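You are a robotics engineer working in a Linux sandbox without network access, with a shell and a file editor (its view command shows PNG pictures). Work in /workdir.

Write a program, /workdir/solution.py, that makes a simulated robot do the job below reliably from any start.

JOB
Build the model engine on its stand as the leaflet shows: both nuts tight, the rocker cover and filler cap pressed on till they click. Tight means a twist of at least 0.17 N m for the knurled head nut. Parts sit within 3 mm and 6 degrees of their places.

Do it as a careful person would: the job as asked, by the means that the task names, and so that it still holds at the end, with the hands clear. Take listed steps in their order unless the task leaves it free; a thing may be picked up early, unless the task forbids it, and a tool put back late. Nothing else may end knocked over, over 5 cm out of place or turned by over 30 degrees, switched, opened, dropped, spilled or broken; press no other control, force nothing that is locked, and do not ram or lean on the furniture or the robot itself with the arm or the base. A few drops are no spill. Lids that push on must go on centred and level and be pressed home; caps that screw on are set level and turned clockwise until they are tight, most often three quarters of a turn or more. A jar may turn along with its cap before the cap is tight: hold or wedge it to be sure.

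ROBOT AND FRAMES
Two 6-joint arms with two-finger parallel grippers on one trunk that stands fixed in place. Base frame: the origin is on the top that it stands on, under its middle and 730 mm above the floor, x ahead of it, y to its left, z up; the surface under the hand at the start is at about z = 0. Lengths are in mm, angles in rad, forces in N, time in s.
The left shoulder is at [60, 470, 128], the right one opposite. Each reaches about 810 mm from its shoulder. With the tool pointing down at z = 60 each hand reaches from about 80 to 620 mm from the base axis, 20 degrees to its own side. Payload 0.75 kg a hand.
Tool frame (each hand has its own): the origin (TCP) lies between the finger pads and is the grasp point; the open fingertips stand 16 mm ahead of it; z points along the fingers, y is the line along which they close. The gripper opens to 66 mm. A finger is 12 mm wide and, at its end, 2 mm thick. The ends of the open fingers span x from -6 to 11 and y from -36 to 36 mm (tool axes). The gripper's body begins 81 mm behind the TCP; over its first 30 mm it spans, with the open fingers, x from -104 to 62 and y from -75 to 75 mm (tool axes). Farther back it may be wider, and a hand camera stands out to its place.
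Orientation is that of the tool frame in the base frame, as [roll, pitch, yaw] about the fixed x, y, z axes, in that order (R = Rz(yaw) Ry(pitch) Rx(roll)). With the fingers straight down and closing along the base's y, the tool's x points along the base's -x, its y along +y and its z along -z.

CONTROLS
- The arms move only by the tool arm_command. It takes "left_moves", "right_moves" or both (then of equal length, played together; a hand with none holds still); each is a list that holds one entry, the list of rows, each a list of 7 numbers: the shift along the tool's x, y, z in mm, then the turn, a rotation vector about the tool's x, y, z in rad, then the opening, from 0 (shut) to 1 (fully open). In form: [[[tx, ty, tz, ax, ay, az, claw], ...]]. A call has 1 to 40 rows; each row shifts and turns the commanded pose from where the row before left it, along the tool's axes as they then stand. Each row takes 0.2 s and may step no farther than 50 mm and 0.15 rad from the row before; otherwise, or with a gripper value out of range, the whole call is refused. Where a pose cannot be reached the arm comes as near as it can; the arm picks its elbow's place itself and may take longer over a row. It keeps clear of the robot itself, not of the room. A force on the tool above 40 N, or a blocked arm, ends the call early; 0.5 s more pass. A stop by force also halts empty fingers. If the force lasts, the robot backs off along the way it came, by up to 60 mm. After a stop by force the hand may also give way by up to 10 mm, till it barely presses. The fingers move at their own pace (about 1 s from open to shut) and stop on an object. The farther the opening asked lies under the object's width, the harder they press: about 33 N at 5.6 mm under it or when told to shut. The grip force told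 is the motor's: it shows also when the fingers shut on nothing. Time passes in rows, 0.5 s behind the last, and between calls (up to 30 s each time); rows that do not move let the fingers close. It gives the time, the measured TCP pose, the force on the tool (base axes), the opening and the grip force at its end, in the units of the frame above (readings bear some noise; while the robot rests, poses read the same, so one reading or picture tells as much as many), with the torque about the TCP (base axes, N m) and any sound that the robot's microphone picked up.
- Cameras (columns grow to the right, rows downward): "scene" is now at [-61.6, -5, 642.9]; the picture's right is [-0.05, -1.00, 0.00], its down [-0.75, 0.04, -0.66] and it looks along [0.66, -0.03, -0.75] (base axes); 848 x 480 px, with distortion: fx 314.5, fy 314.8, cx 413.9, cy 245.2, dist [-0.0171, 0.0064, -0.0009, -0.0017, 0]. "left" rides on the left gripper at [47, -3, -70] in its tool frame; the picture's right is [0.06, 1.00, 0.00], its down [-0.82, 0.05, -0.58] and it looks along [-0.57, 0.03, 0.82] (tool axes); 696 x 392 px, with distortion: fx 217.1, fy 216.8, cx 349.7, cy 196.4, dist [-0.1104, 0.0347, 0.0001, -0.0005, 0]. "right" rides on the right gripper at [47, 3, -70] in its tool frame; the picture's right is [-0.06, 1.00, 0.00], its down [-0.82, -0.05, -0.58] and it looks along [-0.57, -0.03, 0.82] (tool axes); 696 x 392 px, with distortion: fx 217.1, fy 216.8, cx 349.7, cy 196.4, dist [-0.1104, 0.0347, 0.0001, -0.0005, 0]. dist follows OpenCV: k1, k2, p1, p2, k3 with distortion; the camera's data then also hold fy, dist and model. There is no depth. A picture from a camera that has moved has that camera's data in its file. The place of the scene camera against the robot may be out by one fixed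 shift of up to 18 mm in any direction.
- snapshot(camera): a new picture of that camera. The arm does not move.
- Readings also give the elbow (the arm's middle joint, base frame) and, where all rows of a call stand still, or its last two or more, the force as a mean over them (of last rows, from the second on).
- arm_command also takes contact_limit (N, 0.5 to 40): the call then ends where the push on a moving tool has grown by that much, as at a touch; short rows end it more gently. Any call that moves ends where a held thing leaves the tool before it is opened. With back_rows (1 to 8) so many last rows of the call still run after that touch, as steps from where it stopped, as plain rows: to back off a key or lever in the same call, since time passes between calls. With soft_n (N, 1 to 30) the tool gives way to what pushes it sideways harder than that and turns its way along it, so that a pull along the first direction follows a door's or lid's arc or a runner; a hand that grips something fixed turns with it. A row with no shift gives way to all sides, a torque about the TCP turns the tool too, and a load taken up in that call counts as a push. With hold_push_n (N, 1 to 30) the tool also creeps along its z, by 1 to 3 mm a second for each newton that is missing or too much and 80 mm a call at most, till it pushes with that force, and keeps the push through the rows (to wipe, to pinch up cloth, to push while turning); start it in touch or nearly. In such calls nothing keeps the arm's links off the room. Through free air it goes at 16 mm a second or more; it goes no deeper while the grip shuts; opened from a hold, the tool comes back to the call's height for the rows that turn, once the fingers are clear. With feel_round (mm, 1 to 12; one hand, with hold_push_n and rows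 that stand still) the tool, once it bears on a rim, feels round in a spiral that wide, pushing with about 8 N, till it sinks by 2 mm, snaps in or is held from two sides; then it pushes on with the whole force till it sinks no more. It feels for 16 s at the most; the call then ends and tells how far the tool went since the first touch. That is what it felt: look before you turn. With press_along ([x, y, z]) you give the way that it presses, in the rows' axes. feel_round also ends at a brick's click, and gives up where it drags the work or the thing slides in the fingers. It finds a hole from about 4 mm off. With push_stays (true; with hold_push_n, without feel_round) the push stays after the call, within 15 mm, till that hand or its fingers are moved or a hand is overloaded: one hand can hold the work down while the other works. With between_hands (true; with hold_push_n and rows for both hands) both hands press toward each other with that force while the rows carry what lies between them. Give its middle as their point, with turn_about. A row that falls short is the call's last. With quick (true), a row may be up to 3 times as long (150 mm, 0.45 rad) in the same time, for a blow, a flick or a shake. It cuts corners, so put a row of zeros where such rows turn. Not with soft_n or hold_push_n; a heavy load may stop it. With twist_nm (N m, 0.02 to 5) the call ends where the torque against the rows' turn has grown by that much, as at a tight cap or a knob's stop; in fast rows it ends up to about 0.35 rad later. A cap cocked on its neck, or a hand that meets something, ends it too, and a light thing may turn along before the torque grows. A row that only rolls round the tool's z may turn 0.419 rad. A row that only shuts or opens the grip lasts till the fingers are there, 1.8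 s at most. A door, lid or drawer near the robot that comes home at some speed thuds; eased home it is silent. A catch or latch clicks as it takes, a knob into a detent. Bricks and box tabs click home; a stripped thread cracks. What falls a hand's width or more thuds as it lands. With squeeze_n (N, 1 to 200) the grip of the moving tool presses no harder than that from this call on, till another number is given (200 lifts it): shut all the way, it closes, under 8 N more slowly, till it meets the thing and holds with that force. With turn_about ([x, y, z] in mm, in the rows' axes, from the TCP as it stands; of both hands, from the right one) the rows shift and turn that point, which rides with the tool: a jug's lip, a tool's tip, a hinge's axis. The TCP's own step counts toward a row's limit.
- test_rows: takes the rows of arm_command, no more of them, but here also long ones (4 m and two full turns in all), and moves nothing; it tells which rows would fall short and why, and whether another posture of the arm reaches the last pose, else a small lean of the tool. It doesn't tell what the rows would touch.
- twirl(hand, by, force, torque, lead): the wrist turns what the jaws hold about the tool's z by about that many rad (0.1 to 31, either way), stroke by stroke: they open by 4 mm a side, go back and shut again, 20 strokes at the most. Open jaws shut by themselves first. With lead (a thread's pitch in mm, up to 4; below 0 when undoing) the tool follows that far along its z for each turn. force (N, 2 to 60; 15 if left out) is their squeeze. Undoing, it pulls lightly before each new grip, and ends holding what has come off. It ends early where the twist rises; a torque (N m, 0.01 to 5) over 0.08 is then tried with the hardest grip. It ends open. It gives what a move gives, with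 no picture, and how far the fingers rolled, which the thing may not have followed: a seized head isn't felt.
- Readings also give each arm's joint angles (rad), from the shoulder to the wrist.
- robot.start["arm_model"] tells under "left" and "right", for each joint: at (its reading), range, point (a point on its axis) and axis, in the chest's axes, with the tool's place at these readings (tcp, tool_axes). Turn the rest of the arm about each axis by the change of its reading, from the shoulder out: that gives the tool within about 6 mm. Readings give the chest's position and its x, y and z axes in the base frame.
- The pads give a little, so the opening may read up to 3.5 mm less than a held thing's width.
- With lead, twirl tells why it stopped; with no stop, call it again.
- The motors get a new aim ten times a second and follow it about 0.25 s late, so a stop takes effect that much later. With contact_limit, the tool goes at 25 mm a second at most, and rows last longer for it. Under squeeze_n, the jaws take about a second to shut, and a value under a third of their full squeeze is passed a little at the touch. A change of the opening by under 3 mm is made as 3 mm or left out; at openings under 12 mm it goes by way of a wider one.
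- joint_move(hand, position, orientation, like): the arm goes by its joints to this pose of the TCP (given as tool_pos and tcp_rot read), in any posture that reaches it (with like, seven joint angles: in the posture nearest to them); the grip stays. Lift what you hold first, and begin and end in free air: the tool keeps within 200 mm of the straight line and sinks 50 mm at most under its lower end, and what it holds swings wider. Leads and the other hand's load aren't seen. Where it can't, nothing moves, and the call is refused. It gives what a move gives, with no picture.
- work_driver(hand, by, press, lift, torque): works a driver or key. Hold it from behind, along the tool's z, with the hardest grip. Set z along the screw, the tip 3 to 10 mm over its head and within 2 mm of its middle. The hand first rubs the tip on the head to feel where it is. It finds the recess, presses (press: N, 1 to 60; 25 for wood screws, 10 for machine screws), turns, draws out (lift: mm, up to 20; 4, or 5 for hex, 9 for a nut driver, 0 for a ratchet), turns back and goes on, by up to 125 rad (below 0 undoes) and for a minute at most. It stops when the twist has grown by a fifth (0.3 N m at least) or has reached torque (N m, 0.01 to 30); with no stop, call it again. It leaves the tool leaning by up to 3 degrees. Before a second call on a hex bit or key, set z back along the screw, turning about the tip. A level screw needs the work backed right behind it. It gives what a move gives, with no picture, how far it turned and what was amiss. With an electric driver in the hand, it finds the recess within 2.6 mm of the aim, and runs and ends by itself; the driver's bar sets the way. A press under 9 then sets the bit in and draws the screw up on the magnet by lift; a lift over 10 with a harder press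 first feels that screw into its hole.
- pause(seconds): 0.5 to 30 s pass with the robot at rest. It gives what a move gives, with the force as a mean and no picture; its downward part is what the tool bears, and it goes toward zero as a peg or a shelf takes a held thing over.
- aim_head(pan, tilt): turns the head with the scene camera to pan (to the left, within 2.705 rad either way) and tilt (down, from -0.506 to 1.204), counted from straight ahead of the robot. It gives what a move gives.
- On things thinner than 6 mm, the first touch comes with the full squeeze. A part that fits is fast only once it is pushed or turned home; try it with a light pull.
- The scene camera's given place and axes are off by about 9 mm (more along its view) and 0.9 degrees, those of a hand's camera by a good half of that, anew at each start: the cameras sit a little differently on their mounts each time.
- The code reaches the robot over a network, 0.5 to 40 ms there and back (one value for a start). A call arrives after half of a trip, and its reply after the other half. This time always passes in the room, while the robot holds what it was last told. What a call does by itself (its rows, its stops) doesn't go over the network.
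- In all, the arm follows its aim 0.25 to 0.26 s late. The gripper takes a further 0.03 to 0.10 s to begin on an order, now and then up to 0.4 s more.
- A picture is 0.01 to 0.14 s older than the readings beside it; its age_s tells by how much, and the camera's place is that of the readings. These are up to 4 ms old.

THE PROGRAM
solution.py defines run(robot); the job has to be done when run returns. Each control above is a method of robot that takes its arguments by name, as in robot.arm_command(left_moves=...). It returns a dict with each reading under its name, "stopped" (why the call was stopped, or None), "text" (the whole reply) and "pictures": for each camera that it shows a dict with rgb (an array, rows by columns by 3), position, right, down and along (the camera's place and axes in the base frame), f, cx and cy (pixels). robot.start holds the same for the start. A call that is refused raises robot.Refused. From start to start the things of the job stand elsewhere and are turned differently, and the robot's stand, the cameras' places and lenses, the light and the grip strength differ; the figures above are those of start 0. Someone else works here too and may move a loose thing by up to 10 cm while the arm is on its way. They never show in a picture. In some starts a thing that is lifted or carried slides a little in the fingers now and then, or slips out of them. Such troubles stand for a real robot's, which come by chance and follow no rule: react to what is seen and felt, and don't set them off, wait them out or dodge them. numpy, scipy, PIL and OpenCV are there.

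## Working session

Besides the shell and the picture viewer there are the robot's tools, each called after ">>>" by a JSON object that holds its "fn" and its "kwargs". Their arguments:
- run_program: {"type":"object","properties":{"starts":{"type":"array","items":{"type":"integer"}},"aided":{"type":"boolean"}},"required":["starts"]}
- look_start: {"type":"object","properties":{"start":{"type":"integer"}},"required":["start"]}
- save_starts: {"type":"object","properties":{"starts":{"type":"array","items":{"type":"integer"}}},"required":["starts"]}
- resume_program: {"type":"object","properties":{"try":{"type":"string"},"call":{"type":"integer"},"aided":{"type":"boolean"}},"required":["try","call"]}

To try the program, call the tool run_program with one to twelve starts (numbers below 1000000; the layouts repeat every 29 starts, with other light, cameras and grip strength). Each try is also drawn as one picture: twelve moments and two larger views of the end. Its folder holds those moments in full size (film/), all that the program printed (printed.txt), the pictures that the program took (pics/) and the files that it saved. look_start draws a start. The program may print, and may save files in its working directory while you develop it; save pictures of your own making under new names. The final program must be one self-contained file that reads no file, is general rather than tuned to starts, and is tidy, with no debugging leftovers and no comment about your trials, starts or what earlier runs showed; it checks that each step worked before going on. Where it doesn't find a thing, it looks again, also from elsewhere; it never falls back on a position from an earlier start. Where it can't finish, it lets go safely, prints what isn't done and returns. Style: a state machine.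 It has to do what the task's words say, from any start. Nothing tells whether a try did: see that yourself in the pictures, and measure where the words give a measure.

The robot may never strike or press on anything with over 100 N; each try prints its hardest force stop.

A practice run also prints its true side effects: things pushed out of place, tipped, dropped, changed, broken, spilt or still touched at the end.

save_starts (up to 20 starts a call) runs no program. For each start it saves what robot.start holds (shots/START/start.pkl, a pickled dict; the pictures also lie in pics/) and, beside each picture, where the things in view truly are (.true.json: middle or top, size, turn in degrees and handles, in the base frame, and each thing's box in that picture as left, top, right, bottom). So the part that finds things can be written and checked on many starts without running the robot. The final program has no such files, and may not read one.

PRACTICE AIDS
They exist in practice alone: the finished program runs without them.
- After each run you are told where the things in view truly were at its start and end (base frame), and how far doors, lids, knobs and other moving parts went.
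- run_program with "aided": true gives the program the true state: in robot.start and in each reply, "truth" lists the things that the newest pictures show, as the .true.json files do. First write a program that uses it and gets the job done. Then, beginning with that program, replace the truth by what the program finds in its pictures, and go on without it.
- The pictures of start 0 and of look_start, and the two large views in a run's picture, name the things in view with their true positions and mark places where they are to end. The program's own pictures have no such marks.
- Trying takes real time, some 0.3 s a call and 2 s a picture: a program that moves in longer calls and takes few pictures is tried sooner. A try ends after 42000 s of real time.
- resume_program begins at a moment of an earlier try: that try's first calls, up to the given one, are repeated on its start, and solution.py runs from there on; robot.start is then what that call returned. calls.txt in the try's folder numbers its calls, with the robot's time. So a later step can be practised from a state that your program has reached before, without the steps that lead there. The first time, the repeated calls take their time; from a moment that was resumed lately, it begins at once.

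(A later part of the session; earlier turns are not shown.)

```bash
cd /workdir; cat src/a_geometry.py src/b_shape.py src/c_kit.py
```

```text
"""Builds the model engine on its stand, in the order of the leaflet.

The parts are found, and then followed, by fitting their known shapes to the edges in the pictures. One Kalman filter
holds their poses together with the errors of the arms and the cameras, so that each picture also calibrates the robot.
The job itself is the state machine at the end of the file.
"""

import re
from dataclasses import dataclass, replace
from functools import cache, cached_property
from itertools import product

import cv2
import numpy as np
from scipy.spatial.transform import Rotation

# ----------------------------------------------------------------------------
# Poses: 4 x 4 matrices, in mm
# ----------------------------------------------------------------------------

DEG = np.pi / 180
X, Y, Z = np.eye(3)
NIL = np.zeros(3)
DOWN = np.diag([-1.0, 1.0, -1.0])


def rot(vector):
    return cv2.Rodrigues(np.array(vector, float))[0]


def rotvec(matrix):
    return Rotation.from_matrix(matrix).as_rotvec()


def pose(place=NIL, axes=np.eye(3)):
    m = np.eye(4)
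    m[:3, :3], m[:3, 3] = axes, place
    return m


def inverse(m):
    return pose(-m[:3, :3].T @ m[:3, 3], m[:3, :3].T)


def apply(m, points):
    return np.asarray(points, float) @ m[:3, :3].T + m[:3, 3]


def nudge(twist):
    """The pose for a shift and a rotation vector."""
    return pose(twist[:3], rot(twist[3:]))


def twist_of(m):
    return np.r_[m[:3, 3], rotvec(m[:3, :3])]


def adjoint(m):
    """Carries a small twist from the inner frame of a pose to its outer frame."""
    a = np.zeros((6, 6))
    a[:3, :3] = a[3:, 3:] = m[:3, :3]
    a[:3, 3:] = cross(m[:3, 3], m[:3, :3].T).T
    return a


def cross(a, b):
    return a[..., [1, 2, 0]] * b[..., [2, 0, 1]] - a[..., [2, 0, 1]] * b[..., [1, 2, 0]]


def length(v):
    return np.sqrt(np.einsum('...i,...i', v, v))


def unit(v):
    return v / (length(v)[..., None] + 1e-12)


def bearing(v):
    return np.arctan2(v[1], v[0])


def swing(a, b):
    """The shortest rotation vector that takes direction a to direction b."""
    axis = cross(a, b)
    return unit(axis) * np.arctan2(length(axis), np.dot(a, b))


def lattice(*levels):
    return np.stack(np.meshgrid(*levels, indexing='ij'), -1).reshape(-1, len(levels))


def ring(count):
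    angles = np.arange(count) * 2 * np.pi / count
    return np.c_[np.cos(angles), np.sin(angles), np.zeros(count)]


def spin(angle):
    return pose(NIL, rot(angle * Z))


def blend(a, b, share):
    """The pose that far along the straight way from a to b."""
    return a @ nudge(share * twist_of(inverse(a) @ b))


def tilt_of(m):
    return np.arccos(np.clip(m[2, 2], -1, 1))
from a_geometry import *
# ----------------------------------------------------------------------------
# Shapes: the edges by which a part is found in a picture, and its bulk
# ----------------------------------------------------------------------------

LIGHT, DARK, RED, YELLOW, BLUE, NOT_GREEN, ANY = range(7)
INKS = np.array([[.33, .33, .33], [-.33, -.33, -.33], [1, -1, 0], [.5, .5, -1], [-1, 0, 1], [.7, -.9, .7],
                 [.33, .33, .33]])
GREY, SCARLET, COPPER, BROWN, BRASS, NAVY = np.array(
    [[0, 0, 0], [24, -12, -12], [17, -3, -14], [8, -2, -6], [14, 7, -21], [-16, -3, 19]]) / 100


class Shape:
    """Edge points run anticlockwise round a face, which has more of their ink than what lies outside.

    A point counts where its face is turned to the camera and its back face is not.
    An edge with a radius is the outline of a rod or a rounded corner about that line.
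    """

    def __init__(self):
        self.rows, self.paints = np.zeros((0, 15)), np.zeros((0, 9))
        self.boxes, self.drums, self.ribs = [], [], None

    def points(self, places, tangents, ink, face=NIL, back=NIL, radius=0.0):
        rows = np.zeros((len(places), 15))
        rows[:, 0:3], rows[:, 3:6], rows[:, 6:9], rows[:, 9:12] = places, tangents, face, back
        rows[:, 12:] = radius, ink, len(self.rows)
        self.rows = np.vstack([self.rows, rows])

    def line(self, a, b, count, ink, **how):
        a, b = np.array(a, float), np.array(b, float)
        self.points(a + np.outer(np.linspace(0, 1, count + 2)[1:-1], b - a), unit(b - a), ink, **how)

    def circle(self, x, y, z, r, count, ink, which='top', radius=0.0):
        """A level circle: on a 'top' or 'under' face, the outline of a 'far' rim or a 'foot', a 'band' round it,
        or the band at its upper 'end' while the top is turned away."""
        out, sign = ring(count), 1 if which in ('top', 'far') else -1
        places, tangents = (x, y, z - sign * radius) + out * (r - radius), cross(Z, out)
        if which in ('top', 'under'):
            self.points(places, sign * tangents, ink, sign * Z)
        elif which in ('band', 'end'):
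            self.points(places, tangents, ink, out, Z * (which == 'end'))
        else:
            self.points(places, sign * tangents, ink, sign * Z, out, radius)
            self.points(places, -sign * tangents, ink, out, sign * Z, radius)

    def patch(self, places, normals, tint):
        """Points of its surface that have a tint."""
        self.paints = np.vstack([self.paints, np.hstack(np.broadcast_arrays(places, normals, tint))])

    def sleeve(self, heights, r, tint):
        for z in heights:
            self.patch(z * Z + r * ring(12), ring(12), tint)

    def rod(self, x, y, z0, z1, r, count, ink):
        self.line((x, y, z0), (x, y, z1), count, ink, radius=r)
        self.line((x, y, z1), (x, y, z0), count, ink, radius=r)

    def rectangle(self, x0, x1, y0, y1, z, counts, ink, which='top', radius=0.0):
        """A level rectangle, of the same three kinds as a circle."""
        z += radius if which == 'foot' else -radius
        x0, x1, y0, y1 = x0 + radius, x1 - radius, y0 + radius, y1 - radius
        corners = [(x0, y0, z), (x1, y0, z), (x1, y1, z), (x0, y1, z)]
        for i, out in enumerate((-Y, X, Y, -X)):
            a, b = corners[i], corners[(i + 1) % 4]
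            if which == 'foot':
                self.line(a, b, counts[i % 2], ink, face=out, radius=radius)
            else:
                self.line(a, b, counts[i % 2], ink, face=Z, back=out if which == 'far' else NIL, radius=radius)

    def uprights(self, x0, x1, y0, y1, z0, z1, count, ink, radius=0.0):
        """The upright edges of a box, where they are its outline."""
        x0, x1, y0, y1 = x0 + radius, x1 - radius, y0 + radius, y1 - radius
        sides = (-X, -Y, X, Y, -X)
        for i, (x, y) in enumerate([(x0, y0), (x1, y0), (x1, y1), (x0, y1)]):
            self.line((x, y, z0), (x, y, z1), count, ink, face=sides[i], back=sides[i + 1], radius=radius)
            self.line((x, y, z1), (x, y, z0), count, ink, face=sides[i + 1], back=sides[i], radius=radius)

    def box(self, x0, x1, y0, y1, z0, z1):
        self.boxes.append(np.array([[x0, y0, z0], [x1, y1, z1]], float))

    def drum(self, x, y, r, z0, z1):
        self.drums.append((x, y, r, z0, z1))

    def pieces(self):
        """The corners of each convex piece of its bulk."""
        return ([lattice(*box.T) for box in self.boxes]
                + [np.vstack([(x, y, z) + r * ring(16) for z in (z0, z1)]) for x, y, r, z0, z1 in self.drums])

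    @cached_property
    def corners(self):
        return np.vstack(self.pieces())

    def filling(self, spacing):
        """Points throughout its bulk."""
        points = [lattice(*(np.linspace(a, b, int((b - a) / spacing) + 2) for a, b in box.T)) for box in self.boxes]
        for corners in self.pieces()[len(self.boxes):]:
            middle = corners.mean(0)
            points += [corners, middle + (corners - middle) * (0.5, 0.5, 1), middle + (corners - middle) * (1, 1, 0.3)]
        return np.vstack(points)

    def edges(self, eye):
        """The edge points as seen from the eye, and which of them are turned to it."""
        places, tangents, radius = self.rows[:, 0:3], self.rows[:, 3:6], self.rows[:, 12:13]
        view = eye - places
        across = view - tangents * (view * tangents).sum(1)[:, None]
        sine = np.minimum(radius / length(across)[:, None], 1)
        out = unit(cross(tangents, across)) * np.sqrt(1 - sine ** 2) + unit(across) * sine
        face, back = ((unit(view) * self.rows[:, i:i + 3]).sum(1) for i in (6, 9))
        shown = ((face > 0.05) | ~self.rows[:, 6:9].any(1)) & (back <= 0.05) & (length(across) > 0.2 * length(view))
        return places + radius * out, shown

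    def hides(self, points, eye, grow):
        """Which points lie behind or in this shape's bulk, grown by a margin."""
        ray = eye - points
        ray[np.abs(ray) < 1e-9] = 1e-9
        hidden = np.zeros(len(points), bool)
        for low, high in self.boxes:
            t0, t1 = (low - grow - points) / ray, (high + grow - points) / ray
            hidden |= np.maximum(np.minimum(t0, t1).max(1), 0) < np.minimum(np.maximum(t0, t1).min(1), 1)
        for x, y, r, z0, z1 in self.drums:
            off = points[:, :2] - (x, y)
            a, b = (ray[:, :2] ** 2).sum(1), (off * ray[:, :2]).sum(1)
            root = np.sqrt(np.maximum(b * b - a * ((off * off).sum(1) - (r + grow) ** 2), 0))
            t0, t1 = (z0 - grow - points[:, 2]) / ray[:, 2], (z1 + grow - points[:, 2]) / ray[:, 2]
            enter = np.maximum(np.maximum((-b - root) / a, np.minimum(t0, t1)), 0)
            hidden |= enter < np.minimum(np.minimum((root - b) / a, np.maximum(t0, t1)), 1)
        return hidden
from b_shape import *
# ----------------------------------------------------------------------------
# The kit. Each part's origin is the middle of its underside; the stand's lies
# under the middle of the engine, with x away from the radiator.
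# ----------------------------------------------------------------------------

BOARD_TOP, RISERS, FEET = 9.0, 8.5, 4.0
BOARD_HALF = np.array([160.0, 380.0])
STUDS, STUD_TIP = (-56.0, 56.0), 10.5  # the place of each, and the length of its thinner end
BORES = {-37.5: 17.0, -12.5: 10.0, 12.5: 10.0, 37.5: 17.0}  # the place of each, and the height of its floor
PLATE = (-65, 65, -26, 26)
BASE_TOP, DECK_TOP, BLOCK_TOP, GASKET_TOP, HEAD_TOP, STUD_TOP = 16.0, 44.0, 86.0, 87.5, 107.5, 121.0


def board_shape():
    s = Shape()
    s.rectangle(-160, 160, -380, 380, BOARD_TOP, (50, 110), NOT_GREEN)
    return s


def fixtures_shape():
    """What is fixed to the board: the radiator's holder, the gasket's risers and a peg."""
    s = Shape()
    s.box(52, 128, 314, 346, 0, 21)
    for y in (187, 237):
        s.box(12, 48, y - 4, y + 4, 0, BOARD_TOP + RISERS)
    s.drum(44, -329, 7, 0, 23)
    return s


def leaflet_shape():
    """The card that leans back from its foot behind the board."""
    s = Shape()
    top = np.array([161.0, 0.0, 256.0])
    corners = [216 * Y, -216 * Y, top - 216 * Y, top + 216 * Y]
    for i in range(4):
        s.line(corners[i], corners[(i + 1) % 4], 40, LIGHT)
    for step in range(24):
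        s.box(top[0] * step / 24, top[0], -216, 216, 0, top[2] * (step + 1) / 24)
    return s


def robot_shape():
    """The feet of the arms and of the camera's mast, in the base frame."""
    s = Shape()
    for y in (-465, 470):
        s.drum(40, y, 122, 0, 25)
        s.drum(50, y, 75, 0, 170)
    s.drum(0, 0, 55, 0, 30)
    s.drum(-5, 0, 42, 0, 250)
    return s


def stand_shape():
    s = Shape()
    base = (-111.8, 95.8, -57.7, 57.7)
    s.box(*base, FEET, BASE_TOP)
    s.rectangle(*base, BASE_TOP, (40, 22), RED, 'far', 1.5)
    s.rectangle(*base, FEET, (40, 22), DARK, 'foot', 1.5)
    s.box(-109, -85, -33, 33, BASE_TOP, 26.2)
    s.rectangle(-109, -85, -33, 33, 26.2, (8, 22), LIGHT)
    s.rectangle(-104.4, -89.6, -28.3, 28.3, 26.2, (6, 20), DARK)
    s.drum(-52, -42, 13.6, BASE_TOP, 26.4)
    s.circle(-52, -42, 26.4, 13.6, 28, LIGHT)
    s.circle(-52, -42, 26.4, 10.0, 24, DARK)
    s.box(-66, 66, -26, 26, 40, DECK_TOP)
    s.box(-58, 58, -21, 21, BASE_TOP, DECK_TOP)
    for side in (-1, 1):
        s.line((-60, 25.8 * side, DECK_TOP), (60, 25.8 * side, DECK_TOP), 16, ANY)
        for x in (-22, 40):
            s.rectangle(x - 5.7, x + 5.7, *sorted((31.6 * side, 18 * side)), 25.6, (4, 5), LIGHT)
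    for x in STUDS:
        s.drum(x, 0, 2.8, DECK_TOP, STUD_TOP)
        s.rod(x, 0, DECK_TOP, 120, 2.75, 20, ANY)
    s.box(66, 78, -27, 27, 18, 72)
    s.box(78, 92, -21, 21, 24, 66)
    s.box(-72, -66, -16, 16, 24, 82)
    s.box(-82, -77, -23, 23, 42, 86)
    return s


def block_shape():
    s = Shape()
    s.box(*PLATE, 0, 42)
    s.rectangle(*PLATE, 42, (36, 16), RED)
    s.rectangle(*PLATE, 0.2, (30, 14), RED, 'foot')
    s.uprights(*PLATE, 0, 42, 12, RED)
    for x in BORES:
        s.circle(x, 0, 42, 10.3, 24, DARK)
    for x in STUDS:
        s.circle(x, 0, 42, 3.5, 12, DARK)
    s.patch(lattice((-50, -25, 0, 25, 50), (-19, 19), [42]), Z, SCARLET)
    for side in (-1, 1):
        s.patch(lattice((-50, -25, 0, 25, 50), [26 * side], (8, 34)), side * Y, SCARLET)
    return s


def gasket_shape():
    s = Shape()
    s.box(*PLATE, -0.5, 1.5)
    s.rectangle(*PLATE, 1.5, (36, 16), RED, 'far')
    s.rectangle(*PLATE, 0.5, (36, 16), RED, 'foot')
    for x in BORES:
        s.circle(x, 0, 1.5, 10.25, 24, ANY)
    for x in STUDS:
        s.circle(x, 0, 1.5, 3.45, 12, ANY)
    s.patch(lattice((-50, -25, 0, 25, 50), (-19, 19), [1.5]), Z, COPPER)
    return s


def head_shape():
    s = Shape()
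    s.box(*PLATE, 0, 20)
    s.rectangle(*PLATE, 20, (36, 16), LIGHT)
    s.uprights(*PLATE, 0, 20, 5, ANY)
    s.rectangle(*PLATE, 0, (20, 10), ANY, 'foot')
    for x in STUDS:
        s.circle(x, 0, 20, 3.55, 14, DARK)
    rail = (-33.4, 33.4, -11.4, 11.4)
    s.box(*rail, 19, 27)
    s.rectangle(*rail, 27, (24, 10), DARK, 'far')
    s.rectangle(*rail, 20, (24, 10), DARK, 'foot')
    s.drum(0, 44, 9.4, 8, 28)
    s.drum(0, 44, 5.3, 27, 38)
    s.rod(0, 44, 13, 28, 9.4, 8, YELLOW)
    s.rod(0, 44, 29, 38, 5.3, 4, YELLOW)
    s.circle(0, 44, 28, 9.4, 18, YELLOW, 'far')
    s.circle(0, 44, 38, 5.3, 16, ANY)
    s.box(-24, 24, 26, 40, 8, 15)
    s.drum(28, -38.5, 7.7, 3, 15.5)
    s.drum(28, -38.5, 4, 14, 27)
    s.rod(28, -38.5, 3, 15.5, 7.7, 5, RED)
    s.circle(28, -38.5, 15.5, 7.7, 18, RED, 'far')
    s.circle(28, -38.5, 27, 4, 14, ANY)
    s.box(-31, 31, -43, -26, 4, 12)
    s.patch(lattice((-45, 0, 45), (-19, 19), [20]), Z, GREY)
    s.patch((0, 44, 28) + 7 * ring(6), Z, BRASS)
    return s


def cover_shape():
    s = Shape()
    body = (-39, 39, -17, 17)
    s.box(*body, 0, 17)
    s.rectangle(*body, 17, (30, 14), RED, 'far', 1.5)
    s.rectangle(*body, 0, (30, 14), RED, 'foot', 1.5)
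    s.uprights(*body, 1, 16, 5, RED, 1.5)
    s.drum(0, 0, 4.3, 16, 23)
    s.circle(0, 0, 22.6, 4.3, 16, ANY, 'far')
    s.circle(0, 0, 17, 4.3, 16, ANY, 'band')
    s.rod(0, 0, 17, 22.6, 4.3, 3, ANY)
    s.patch(lattice((-36, -8, 8, 36), (-14, 14), [17]), Z, SCARLET)
    return s


def radiator_shape():
    s = Shape()
    tank, core = (-6.7, 6.7, -28, 28), (-6.1, 6.1, -27.1, 27.1)
    s.box(*tank, 73.5, 86.5)
    s.drum(0, 0, 4, 85, 90)
    s.rectangle(*tank, 86.5, (6, 22), YELLOW, 'far', 2)
    s.rectangle(*tank, 73.5, (6, 22), YELLOW, 'foot', 2)
    s.uprights(*tank, 74.5, 85.5, 4, YELLOW, 2)
    s.box(*core, 0, 75)
    s.uprights(*core, 13, 73.5, 16, ANY)
    s.rectangle(*core, 12, (4, 16), BLUE, 'foot')
    s.box(*tank, 1, 11)
    s.rectangle(*tank, 0, (4, 16), YELLOW, 'foot', 2)
    s.patch(lattice([0], (-22, -11, 11, 22), [86.5]), Z, BRASS)
    return s


def piston_shape():
    s = Shape()
    s.drum(0, 0, 10, 0, 23.6)
    s.circle(0, 0, 23.4, 5.46, 24, DARK)
    s.circle(0, 0, 24, 9.9, 28, ANY, 'far', 1.0)
    s.circle(0, 0, 21.4, 9.9, 24, LIGHT, 'band')
    s.rod(0, 0, 1, 23, 9.7, 6, ANY)
    s.circle(0, 0, 0, 9.9, 16, ANY, 'foot', 1.0)
    s.circle(0, 0, 15.8, 9.9, 16, DARK, 'band')
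    s.patch(24 * Z + 2.5 * ring(8), Z, BROWN)
    s.sleeve((5, 12), 10, GREY)
    return s


def crown_shape():
    """All that shows of a piston in its bore."""
    s = Shape()
    s.drum(0, 0, 10, 0, 23.6)
    s.circle(0, 0, 23.4, 5.46, 24, DARK)
    return s


def lying_piston_shape():
    """Polished faces that stand upright mirror the table, so a fallen part shows other edges."""
    s = Shape()
    s.drum(0, 0, 9, 0, 23.6)
    s.rod(0, 0, 0, 16, 9.6, 10, LIGHT)
    for z, count, ink in ((0.5, 32, LIGHT), (16.2, 20, DARK), (21.5, 20, LIGHT)):
        s.circle(0, 0, z, 9.5, count, ink, 'band')
    s.circle(0, 0, 23.5, 9.5, 32, DARK, 'end')
    s.circle(0, 0, 24.1, 5.46, 24, DARK)
    s.sleeve((5, 12), 10, GREY)
    s.ribs = np.arange(15.5, 21.5, 0.5)
    return s


def filter_shape():
    s = Shape()
    s.drum(0, 0, 9.8, 0, 31)
    s.drum(0, 0, 7, 29, 34)
    s.circle(0, 0, 33.7, 9.6, 28, BLUE, 'far', 3.5)
    s.rod(0, 0, 1, 18, 9.6, 8, BLUE)
    s.rod(0, 0, 24.3, 30, 9.6, 4, BLUE)
    s.circle(0, 0, 24.3, 9.7, 24, DARK, 'band')
    s.circle(0, 0, 18.1, 10, 24, LIGHT, 'band')
    s.circle(0, 0, 0.3, 9.6, 24, BLUE, 'foot', 1.0)
    s.patch(34 * Z + 3 * ring(4), Z, NAVY)
    s.sleeve((4, 13, 28), 9.7, NAVY)
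    return s


def nut_shape():
    s = Shape()
    s.drum(0, 0, 11.4, 4, 14)
    s.drum(0, 0, 6.5, 0, 6)
    s.circle(0, 0, 14, 11.4, 32, YELLOW, 'far', 0.5)
    s.circle(0, 0, 14, 3.07, 16, DARK)
    s.rod(0, 0, 5, 13, 11.45, 4, YELLOW)
    s.circle(0, 0, 4.1, 11.4, 28, YELLOW, 'foot', 0.5)
    s.circle(0, 0, 0, 3.0, 16, DARK, 'under')
    s.circle(0, 0, 0, 6.5, 16, ANY, 'band')
    s.patch(14 * Z + 8 * ring(6), Z, BRASS)
    s.patch(4 * Z + 9 * ring(6), -Z, BRASS)
    s.sleeve([9], 11.3, BRASS)
    return s


def cap_shape():
    s = Shape()
    s.drum(0, 0, 8.4, 0, 13.5)
    s.circle(0, 0, 14, 8.2, 28, YELLOW, 'far', 1.5)
    s.rod(0, 0, 2, 12, 8.3, 6, YELLOW)
    s.circle(0, 0, 1.2, 8.3, 28, YELLOW, 'foot', 0.5)
    s.circle(0, 0, 0, 4.3, 16, DARK, 'under')
    s.patch(14 * Z + np.vstack([0 * ring(4), 4 * ring(4)]), Z, BRASS)
    s.sleeve([7], 8.3, BRASS)
    return s


def stack_shape():
    s = Shape()
    s.drum(0, 0, 7.5, 0, 22)
    s.drum(0, 0, 9, 20, 45)
    s.drum(0, 0, 5.5, 43, 60)
    s.circle(0, 0, 60, 4.1, 18, DARK)
    s.circle(0, 0, 60, 5.55, 18, ANY, 'far')
    s.rod(0, 0, 50, 60, 5.55, 4, ANY)
    s.rod(0, 0, 21, 45, 8.9, 10, ANY)
    s.circle(0, 0, 45, 9, 24, ANY)
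    s.rod(0, 0, 0, 16, 7.45, 6, ANY)
    s.circle(0, 0, 0, 7.45, 14, ANY, 'foot')
    s.sleeve((8, 28, 38, 55), 5.5, GREY)
    return s


def lying_stack_shape():
    s = Shape()
    s.drum(0, 0, 5, 0, 60)
    for low, high, r in ((0, 16, 6.7), (21, 45, 7.7), (50, 60, 4.8)):
        s.rod(0, 0, low, high, r, (high - low) // 2, LIGHT)
    s.circle(0, 0, 0, 7, 20, LIGHT, 'band')
    s.circle(0, 0, 60, 5, 20, DARK, 'end')
    s.circle(0, 0, 60, 4.1, 18, DARK)
    s.sleeve((8, 28, 38, 55), 5.5, GREY)
    s.ribs = np.r_[16:21:0.5, 45:50:0.5]
    return s


def cleaner_shape():
    s = Shape()
    s.drum(0, 0, 20.2, 0, 15)
    s.drum(0, 0, 12, 13, 17)
    s.circle(0, 0, 14.7, 21, 48, ANY, 'far', 1.0)
    s.circle(0, 0, 13.4, 21, 48, LIGHT, 'band')
    s.circle(0, 0, 0, 20.2, 36, DARK, 'foot')
    s.rod(0, 0, 0, 12, 20.2, 4, DARK)
    s.patch(16 * Z + 15 * ring(10), Z, GREY)
    s.sleeve([6], 20, GREY)
    return s


TIP, WIDEST = 16.5, 66.0
FINGER_TIP = np.array([[8.5, 0.3, 17.1], [-1.5, 0.0, 16.2]])
FINGER_ROOT = np.array([[18.6, 25.5, -36.5], [-25.4, 6.7, -49.2]])
FINGER_WINDOW = np.array([[5.3, 4.9, -20.9], [9.5, 6.9, -43.0], [21.8, 7.2, -55.8], [2.8, 6.9, -55.9]])


def fingers_shape(width):
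    """The outlines of both fingers in the tool frame, as their own camera sees them."""
    s = Shape()
    for a, b, count in ((FINGER_ROOT[0], FINGER_TIP[0], 24), (*FINGER_TIP, 6), (FINGER_TIP[1], FINGER_ROOT[1], 24),
                        (*FINGER_WINDOW[:2], 8), (*FINGER_WINDOW[2:], 8)):
        a, b = a + Y * width / 2, b + Y * width / 2
        s.line(a, b, count, DARK)
        s.line(b * (1, -1, 1), a * (1, -1, 1), count, DARK)
    return s


def finger_points(width, side, back=0.0):
    """Points over one finger, which widens and thickens from its tip; back widens it away from the camera."""
    depth, across, through = lattice(np.r_[0:20:4, 20:64:7, 95], np.linspace(0, 1, 5), np.linspace(0, 1, 3)).T
    low, high = np.maximum(-1.5 - back - 0.365 * depth, -27), np.interp(depth, (0, 53, 66), (8.5, 18.6, 28))
    inner, outer = 0.1 * depth, np.interp(depth, (0, 54), (2, 26))
    return np.c_[low + (high - low) * across, side * (width / 2 + inner + (outer - inner) * through), TIP - depth]


def palm_shape():
    """The gripper behind its fingers: rail, camera, bracket and wrist."""
    s = Shape()
    s.box(-38, 30, -77, 77, -102, -78)
    s.box(30, 62, -13, 13, -90, -66)
    s.box(-106, -38, -24, 24, -138, -95)
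    s.box(-36, 36, -36, 36, -225, -102)
    return s


@cache
def hand_points(width):
    return np.vstack([finger_points(width, -1, 3), finger_points(width, 1, 3), palm_shape().filling(14)])


@dataclass(eq=False)
class Kind:
    """What there is to know of one sort of part."""
    name: str
    shape: Shape
    height: float
    ways: int               # in how many turns about z it looks the same
    width: float = 0        # between the fingers
    pinch: float = 0        # the height at which they take it
    lowest: float = 0       # how far down its side their tips may reach
    host: str = ''          # what it goes onto
    seats: tuple = ()       # its places there
    depth: float = 0        # how far it slides in
    rest: float = 0         # how far over its seat it is let go
    force: float = 0        # how hard it may be pushed to make it start
    clicks: bool = False
    squeeze: float = 200
    lying: Shape = None
    sunk: Shape = None

    @cached_property
    def size(self):
        return length(self.shape.corners[:, :2]).max()

    @property
    def spans_studs(self):
        return self.size > STUDS[1]

    def shape_at(self, world):
        return self.lying if self.lying and abs(world[2, 2]) < 0.7 else self.shape

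    @cached_property
    def alike(self):
        return [spin(2 * np.pi * i / self.ways) for i in range(self.ways)]

    def most_like(self, world, model):
        """Of the poses that look the same as a given one, the nearest to a model."""
        if self.ways == ROUND:
            return pose(world[:3, 3], rot(swing(model[:3, 2], world[:3, 2])) @ model[:3, :3])
        return max((world @ turn for turn in self.alike), key=lambda m: m[:3, 0] @ model[:3, 0])


def on_studs(height, xs=(0,)):
    return dict(host='stand', seats=tuple((x, 0, height) for x in xs), depth=STUD_TOP - height)


ROUND = 24
KINDS = [  # in the order of the leaflet
    Kind('radiator', radiator_shape(), 90, 2, 56, 79, 74, 'stand', ((-97, 0, BASE_TOP),), 10.3, force=10),
    Kind('oil filter', filter_shape(), 34, ROUND, 20, 25, 20, 'stand', ((-52, -42, BASE_TOP),), 10.6, force=20),
    Kind('block', block_shape(), 42, 2, 52, 31, 21, **on_studs(DECK_TOP)),
    Kind('piston', piston_shape(), 24, ROUND, 20, 16, 11, 'block', tuple((x, 0, 17) for x in BORES), 25, rest=15,
         force=20, lying=lying_piston_shape(), sunk=crown_shape()),
    Kind('gasket', gasket_shape(), 1.5, 2, 52, 0.7, -5, **on_studs(BLOCK_TOP), rest=12, squeeze=12),
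    Kind('head', head_shape(), 27, 1, 23, 24, 20.5, **on_studs(GASKET_TOP)),
    Kind('nut', nut_shape(), 14, ROUND, 23, 9, 3, **on_studs(HEAD_TOP, STUDS), rest=6.3),
    Kind('rocker cover', cover_shape(), 17, 2, 34, 9, 3, 'head', ((0, 0, 20),), 7, clicks=True),
    Kind('filler cap', cap_shape(), 14, ROUND, 17, 7, 3, 'rocker cover', ((0, 0, 17),), 6, clicks=True),
    Kind('exhaust stack', stack_shape(), 60, ROUND, 18, 33, 25, 'head', ((28, -38.5, 15.5),), 11.5,
         force=20, lying=lying_stack_shape()),
    Kind('air cleaner', cleaner_shape(), 18, ROUND, 41, 8, 3, 'head', ((0, 44, 28),), 10, force=20),
]
STAND = Kind('stand', stand_shape(), 60, 1, 52, 42, 36)
BOARD = Kind('board', board_shape(), BOARD_TOP, 2)
LEAFLET = Kind('leaflet', leaflet_shape(), 256, 1)
PALM, FIXTURES, ROBOT = palm_shape(), fixtures_shape(), robot_shape()
```

```bash
cd /workdir; cat src/d_linkage.py src/e_belief.py src/f_picture.py
```

```text
from c_kit import *
# ----------------------------------------------------------------------------
# Arm kinematics
# ----------------------------------------------------------------------------

FLANGE = rot(-90 * DEG * Y) @ DOWN


class Linkage:
    """Waist, shoulder, elbow and a roll-pitch-roll wrist; all angles are zero with the arm straight up."""

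    def __init__(self, model, chest):
        points = np.array(model['point']) + chest
        self.shoulder = points[1]
        self.links = length(np.diff([points[1], points[3], points[5], model['tcp'] + chest], axis=0))

    def chain(self, q):
        """The tool's pose, and a point on each joint's axis with that axis."""
        waist = rot(q[0] * Z)
        fore = waist @ rot((q[1] + q[2] - np.pi / 2) * Y)
        rolled = fore @ rot(q[3] * X)
        hand = rolled @ rot(q[4] * Y) @ rot(q[5] * X)
        elbow = self.shoulder + self.links[0] * waist @ (np.sin(q[1]), 0, np.cos(q[1]))
        wrist = elbow + self.links[1] * fore[:, 0]
        tool = pose(wrist + self.links[2] * hand[:, 0], hand @ FLANGE)
        return (tool, np.array([self.shoulder, self.shoulder, elbow, wrist, wrist, wrist]),
                np.array([Z, waist[:, 1], waist[:, 1], fore[:, 0], rolled[:, 1], hand[:, 0]]))

    def tool(self, q):
        return self.chain(q)[0]

    def jacobian(self, q):
        """The tool's twist in its own frame for a turn of each joint."""
        tool, points, axes = self.chain(q)
        return np.hstack([cross(axes, tool[:3, 3] - points) @ tool[:3, :3], axes @ tool[:3, :3]]).T

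    def levers(self, q):
        """The hand's lever for gravity about each joint, in units of the forearm's length."""
        tool, points, axes = self.chain(q)
        return (cross(apply(tool, -110 * Z) - points, -Z) * axes).sum(1) / self.links[1]

    def angles(self, tool):
        """The joint angles for a pose; the elbow is straight where it is out of reach."""
        upper, fore, hand = self.links
        wrist = apply(tool, -hand * Z) - self.shoulder
        elbow = np.arccos(np.clip((wrist @ wrist - upper ** 2 - fore ** 2) / (2 * upper * fore), -1, 1))
        shoulder = (np.arctan2(length(wrist[:2]), wrist[2])
                    - np.arctan2(fore * np.sin(elbow), upper + fore * np.cos(elbow)))
        m = (rot(bearing(wrist) * Z) @ rot((shoulder + elbow - np.pi / 2) * Y)).T @ tool[:3, :3] @ FLANGE.T
        return np.array([bearing(wrist), shoulder, elbow, np.arctan2(m[1, 0], -m[2, 0]),
                         np.arccos(np.clip(m[0, 0], -1, 1)), np.arctan2(m[0, 1], m[0, 2])])
from d_linkage import *
# ----------------------------------------------------------------------------
# Belief: one Kalman filter over the arms' errors, the cameras' mounts and the parts
# ----------------------------------------------------------------------------

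STATES = 192


def spread(shift, turn):
    """Standard deviations of a twist from mm and degrees, each one number or three."""
    return np.r_[np.broadcast_to(shift, 3), np.broadcast_to(turn, 3) * DEG]


class Belief:
    def __init__(self):
        self.cover = np.zeros((STATES, STATES))
        self.members = []

    def enrol(self, member, count):
        first = self.members[-1].slots.stop if self.members else 0
        self.members.append(member)
        return slice(first, first + count)

    def forget(self, slots, sigma):
        self.cover[slots] = self.cover[:, slots] = 0
        self.cover[slots, slots] = np.diag(np.square(sigma))

    def between(self, outer, inner):
        """The pose of one frame in another, and its twist for a change of each state."""
        (a, da), (b, db) = outer.locate(), inner.locate()
        relative = inverse(a) @ b
        return relative, db - adjoint(inverse(relative)) @ da

    def doubt(self, outer, inner):
        slope = self.between(outer, inner)[1]
        return slope @ self.cover @ slope.T

    def update(self, slope, weight, pull):
        """Takes in a measurement of slope @ state, given as its weight and weight @ innovation."""
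        gain = self.cover @ slope.T @ np.linalg.inv(np.eye(len(pull)) + weight @ slope @ self.cover @ slope.T)
        change = gain @ pull
        self.cover -= gain @ weight @ (slope @ self.cover)
        self.cover = (self.cover + self.cover.T) / 2
        for member in self.members:
            member.correct(change[member.slots])


class Ground:
    world = np.eye(4)

    def locate(self):
        return self.world, np.zeros((6, STATES))

    def relax(self):
        pass


GROUND = Ground()


class Frame:
    """An uncertain pose that rides on another frame."""

    def __init__(self, belief, parent=GROUND, local=np.eye(4), sigma=np.zeros(6)):
        self.belief, self.slots = belief, belief.enrol(self, 6)
        self.put(parent, local, sigma)

    def put(self, parent, local, sigma):
        self.parent, self.local = parent, local
        self.belief.forget(self.slots, sigma)

    def correct(self, change):
        self.local = self.local @ nudge(change)

    @property
    def world(self):
        return self.parent.world @ self.local

    def locate(self):
        outer, slope = self.parent.locate()
        slope = adjoint(inverse(self.local)) @ slope
        slope[:, self.slots] += np.eye(6)
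        return outer @ self.local, slope

    def hand_to(self, parent):
        self.local, slope = self.belief.between(parent, self)
        self.parent = parent
        carry = np.eye(STATES)
        carry[self.slots] = slope
        self.belief.cover = carry @ self.belief.cover @ carry.T

    def loosen(self, sigma, about=np.eye(4)):
        """Allows for a move since it was last seen, along and about the axes of a pose in its own frame."""
        root = adjoint(about) * sigma
        self.belief.cover[self.slots, self.slots] += root @ root.T

    def pin(self, outer, relative, sigma, about=np.eye(4)):
        """Takes in that it stands at a pose in another frame, to within sigma."""
        now, slope = self.belief.between(outer, self)
        weight = np.diag(1 / np.square(sigma))
        self.belief.update(adjoint(inverse(about)) @ slope, weight,
                           weight @ twist_of(inverse(now @ about) @ relative @ about))


class Oversize:
    """By what share a part looks larger than its shape, and so nearer than it is."""

    def __init__(self, belief, sigma):
        self.belief, self.slots, self.sigma, self.share = belief, belief.enrol(self, 1), sigma, 0.0
        self.loosen()

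    def loosen(self, by=1.0):
        self.belief.cover[self.slots, self.slots] += (by * self.sigma) ** 2

    def correct(self, change):
        self.share += change[0]


class TrueTool:
    """Where the fingers really are: the motors' angles plus fixed offsets, sag under gravity and play."""

    OFFSET = np.array([1.2, 1.2, 1.5, 2.5, 2.5, 2.5]) * DEG
    SAG = np.array([0, 0.3, 0.4, 1.0, 1.0, 0]) * DEG
    PLAY = np.array([0.05, 0.05, 0.07, 0.2, 0.2, 0.12]) * DEG

    def __init__(self, belief, linkage):
        self.belief, self.linkage = belief, linkage
        self.base = Frame(belief, sigma=spread(0.7, 0.1))
        self.slots = belief.enrol(self, 18)
        self.errors, self.motors = np.zeros((3, 6)), np.zeros(6)
        belief.forget(self.slots, np.r_[self.OFFSET, self.SAG, self.PLAY])

    def correct(self, change):
        self.errors += change.reshape(3, 6)

    def moved_to(self, motors):
        if np.abs(motors - self.motors).max() > 1e-6:
            self.motors, self.errors[2] = motors, 0
            self.belief.forget(slice(self.slots.stop - 6, self.slots.stop), self.PLAY)

    def relax(self):
        """Lets the errors be learnt afresh to some degree."""
        self.belief.cover[self.slots, self.slots] += np.diag(np.r_[0.1 * self.OFFSET, 0.1 * self.SAG, self.PLAY] ** 2)

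    def error_at(self, q):
        return self.errors[0] + self.errors[1] * self.linkage.levers(q) + self.errors[2]

    def world_at(self, motors):
        return self.base.world @ self.linkage.tool(motors + self.error_at(motors))

    @property
    def world(self):
        return self.world_at(self.motors)

    def locate(self):
        q = self.motors + self.error_at(self.motors)
        tool, jacobian = self.linkage.tool(q), self.linkage.jacobian(q)
        base, slope = self.base.locate()
        slope = adjoint(inverse(tool)) @ slope
        slope[:, self.slots] = np.hstack([jacobian, jacobian * self.linkage.levers(self.motors), jacobian])
        return base @ tool, slope

    def motors_for(self, world):
        """The motor angles that truly put the tool at a pose."""
        q = self.linkage.angles(inverse(self.base.world) @ world)
        return q - self.error_at(q - self.errors[0])
from e_belief import *
# ----------------------------------------------------------------------------
# Pictures, and fitting a shape to one
# ----------------------------------------------------------------------------


def sample(image, pixels, how=cv2.INTER_LINEAR):
    return cv2.remap(image, np.asarray(pixels, np.float32), None, how, borderMode=cv2.BORDER_REPLICATE)


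def contrast(change, inks):
    """How strongly a change of colour goes the way of each ink."""
    return np.where(inks == ANY, 0.8 * np.sqrt(np.einsum('...c,...c', change, change)),
                    1.7 * np.einsum('...c,...c', change, INKS[inks].astype(np.float32)))


class Picture:
    def __init__(self, data):
        self.rgb = cv2.GaussianBlur(np.asarray(data['rgb'], np.float32), (0, 0), 0.6)
        self.focal = np.array([data['f'], data.get('fy', data['f'])])
        self.middle = np.array([data['cx'], data['cy']])
        self.dist = np.array(data.get('dist', np.zeros(5)), float)
        self.size = np.array(self.rgb.shape[1::-1])
        self.blocked = np.zeros(self.rgb.shape[:2], np.uint8)
        self.slopes = {}

    def project(self, points):
        x, y = (np.clip(points[..., i] / np.maximum(points[..., 2], 1e-3), -4, 4) for i in (0, 1))
        k1, k2, p1, p2, k3 = self.dist
        r = x * x + y * y
        radial = 1 + r * (k1 + r * (k2 + r * k3))
        return np.stack([x * radial + 2 * p1 * x * y + p2 * (r + 2 * x * x),
                         y * radial + 2 * p2 * x * y + p1 * (r + 2 * y * y)], -1) * self.focal + self.middle

    def rays(self, pixels):
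        flat = (np.reshape(pixels, (-1, 1, 2)) - self.middle) / self.focal
        flat = cv2.undistortPointsIter(flat, np.eye(3), self.dist, None, None, (cv2.TERM_CRITERIA_COUNT, 30, 0))
        return np.c_[flat[:, 0], np.ones(len(flat))]

    def shows(self, points):
        """Which points of the camera's frame are in the picture and not behind the robot."""
        pixels = self.project(points)
        inside = (points[..., 2] > 10) & (pixels > 4).all(-1) & (pixels < self.size - 5).all(-1)
        column, row = pixels[inside].round().astype(int).T
        inside[inside] = self.blocked[row, column] == 0
        return inside

    def paint(self, mask, corners, grow=0):
        """Marks where a convex piece shows."""
        corners = corners[corners[:, 2] > 1]
        if len(corners) > 2:
            hull = cv2.convexHull((8 * np.clip(self.project(corners), -3000, 3000)).round().astype(np.int32))
            cv2.fillConvexPoly(mask, hull, 1, shift=3)
            if grow:
                cv2.polylines(mask, [hull], True, 1, 2 * grow, shift=3)

    def slope(self, blur):
        if blur not in self.slopes:
            soft = cv2.GaussianBlur(np.sqrt(self.rgb), (0, 0), blur)
            self.slopes[blur] = [cv2.Sobel(soft, -1, 1 - i, i, scale=np.hypot(blur, 1) / 8) for i in (0, 1)]
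        return self.slopes[blur]

    def edge_offsets(self, pixels, normals, inks, reach):
        """How far along each normal the likeliest edge lies, and how clear it is (0 to 1)."""
        steps = np.arange(-2 * np.ceil(reach + 1), 2 * np.ceil(reach + 1) + 1) / 2
        track = pixels[:, None] + normals[:, None] * steps[:, None]
        aside = normals[:, None, ::-1] * (1, -1)
        colour = sum(sample(self.rgb, track + k * aside, cv2.INTER_CUBIC) for k in (-1, 0, 1)) / 3
        fall = np.maximum(contrast(colour[:, :-2] - colour[:, 2:], inks[:, None]), 0)
        before, at, after = fall[:, :-2], fall[:, 1:-1], fall[:, 2:]
        merit = np.sqrt(at) * np.exp(-0.5 * (steps[2:-2] / reach) ** 2) * ((at > before) & (at >= after))
        best = np.arange(len(pixels)), merit.argmax(1)
        between = (before - after)[best] / np.minimum((before - 2 * at + after)[best], -1e-6) / 4
        clear = np.clip((at[best] - 3) / (3 + 0.07 * colour.mean((1, 2))), 0, 1) * (merit[best] > 0)
        return steps[2:-2][best[1]] + np.clip(between, -0.5, 0.5), clear


class Outline:
    """A shape's visible edge points in a picture, and how they move with a twist of the shape."""

    def __init__(self, picture, shape, relative, others):
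        eye = inverse(relative)[:3, 3]
        points, shown = shape.edges(eye)
        shown[shown] = ~shape.hides(points[shown] + unit(eye - points[shown]), eye, -0.7)
        self.facing = shown.sum()
        shown &= picture.shows(apply(relative, points))
        for other, placed, grow in others:
            into = inverse(placed)
            shown[shown] = ~other.hides(apply(into @ relative, points[shown] + 2 * unit(eye - points[shown])),
                                        into[:3, 3], grow)
        self.picture, self.points, self.rows = picture, points[shown], shape.rows[shown]
        self.inks = self.rows[:, 13].astype(int)
        self.place(relative)

    def place(self, relative):
        seen = apply(relative, self.points)
        self.pixels = self.picture.project(seen)
        shift = (self.picture.project(seen + 0.01 * relative[:3, :3].T[:, None]) - self.pixels).transpose(1, 2, 0) * 100
        self.motion = np.concatenate([shift, cross(self.points[:, None], shift)], 2)
        self.normals = unit(np.einsum('nij,nj->ni', shift, self.rows[:, 3:6]))[:, ::-1] * (-1, 1)
        self.scale = self.picture.focal[0] / length(seen)

    def scores(self, pixels, pick, blur):
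        """How well the picked points lie on edges of their kind, for many sets of pixels."""
        gx, gy = (sample(g, pixels) for g in self.picture.slope(blur))
        nx, ny = self.normals[pick].astype(np.float32).T[..., None]
        askew = gx * ny - gy * nx
        along = contrast(-gx * nx - gy * ny, self.inks[pick]) - 0.7 * np.sqrt(np.einsum('...c,...c', askew, askew))
        return np.clip(along / 0.8, 0, 1).mean(1)


def widened(doubt):
    return 1.5 * doubt + np.diag(spread(0.6, 0.4) ** 2)


class Fit:
    """A shape drawn onto the edges of a picture from a first guess, and held back by a prior."""

    FEWEST = 14
    good = False

    def __init__(self, picture, shape, prior, doubt, guess, others, reaches):
        self.relative, self.share, self.count, self.surprise = guess, 0.0, 0, 0.0
        stiffness = np.linalg.inv(widened(doubt))
        for turn, reach in enumerate(reaches):
            if turn % 2 == 0:
                self.outline = outline = Outline(picture, shape, self.relative, others)
                self.count = len(outline.points)
                if self.count < self.FEWEST:
                    return
                edge = np.unique(outline.rows[:, 14], return_inverse=True)[1]
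                noise = 0.3 ** 2 + np.bincount(edge)[edge] / 3 * (0.2 ** 2 + (0.1 * outline.scale) ** 2)
            outline.place(self.relative)
            offsets, clear = picture.edge_offsets(outline.pixels, outline.normals, outline.inks, reach)
            slope = np.einsum('ni,nij->nj', outline.normals, outline.motion)
            drift, step = twist_of(inverse(prior) @ self.relative), np.zeros(6)
            for tolerance in reach * np.array([1.0, 0.6, 0.5]):
                trust = clear / (1 + ((offsets - slope @ step) / tolerance) ** 2) ** 2 / noise
                self.weight, pull = slope.T @ (slope * trust[:, None]), slope.T @ (trust * offsets)
                step = np.linalg.solve(self.weight + stiffness, pull - stiffness @ drift)
            self.relative = self.relative @ nudge(step)
        self.shift = twist_of(inverse(prior) @ self.relative)
        self.pull = (self.weight + stiffness) @ self.shift
        self.hits = clear * np.exp(-0.5 * ((offsets - slope @ step) / (0.55 + 0.1 * outline.scale)) ** 2)
        self.share = self.hits.mean()
        self.allow_for_flaws()
        change = np.linalg.solve(np.eye(6) + self.weight @ doubt, self.pull)
        self.surprise = np.sqrt(max(change @ doubt @ change, 0))

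    def allow_for_flaws(self):
        """No shape is exact, so its pose is trusted only so far, and less where few of its edges agree."""
        middle = self.outline.points.mean(0)
        size = np.sqrt(((self.outline.points - middle) ** 2).sum(1).mean())
        slip = (0.05 + 0.1 / self.outline.scale.mean()) / max(self.share, 0.1)
        view = inverse(self.relative)[:3, 3] - middle
        root = adjoint(pose(middle)) @ np.c_[np.diag([1, 1, 1] + [2 / size] * 3), np.r_[0.7 * view / size, NIL]] * slip
        damping = np.linalg.inv(np.eye(6) + self.weight @ root @ root.T)
        self.weight, self.pull = damping @ self.weight, damping @ self.pull


def best_fit(picture, shape, prior, doubt, others):
    """Tries a grid of poses over all that the prior allows, and refines the best few."""
    outline = Outline(picture, shape, prior, others)
    count = len(outline.points)
    if count < Fit.FEWEST:
        return Fit(picture, shape, prior, doubt, prior, others, (1.5,))
    sizes, axes = np.linalg.eigh(widened(doubt))
    root = axes * np.sqrt(np.maximum(sizes, 0))
    _, sway, modes = np.linalg.svd(outline.motion.reshape(-1, 6) @ root / np.sqrt(count), full_matrices=False)
    if sway[0] < 1.3:
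        return Fit(picture, shape, prior, doubt, prior, others, (3, 2, 1.5))
    step = 1.5
    while np.prod(2 * np.round(2.7 * sway / step) + 1) > 6000:
        step *= 1.15
    levels = [np.arange(-n, n + 1) * step for n in np.round(2.7 * sway / step)]
    grid = lattice(*levels)
    grid = grid[length(grid / (sway + 1e-9)) < 3.4]
    twists = grid / (sway + 1e-9) @ modes @ root.T
    pick = np.unique(np.linspace(0, count - 1, 110).astype(int))
    moved = outline.points[pick] @ Rotation.from_rotvec(twists[:, 3:]).as_matrix().transpose(0, 2, 1)
    scores = outline.scores(picture.project(apply(prior, moved + twists[:, None, :3])), pick, max(1, round(step / 2.5)))
    scores -= 0.003 * length(grid / (sway + 1e-9)) ** 2
    fits, top = [], scores.max()
    while not fits or (len(fits) < 3 and scores.max() > max(0.75 * top, 0)):
        best = scores.argmax()
        fits.append(Fit(picture, shape, prior, doubt, prior @ nudge(twists[best]), others,
                        (step + 2, step + 1, 3, 2, 1.5)))
        scores[length(grid - grid[best]) < 2.1 * step] = -1
    return max(fits, key=lambda fit: fit.share * min(1, fit.count / (0.7 * count)) - 0.003 * fit.surprise ** 2)
```

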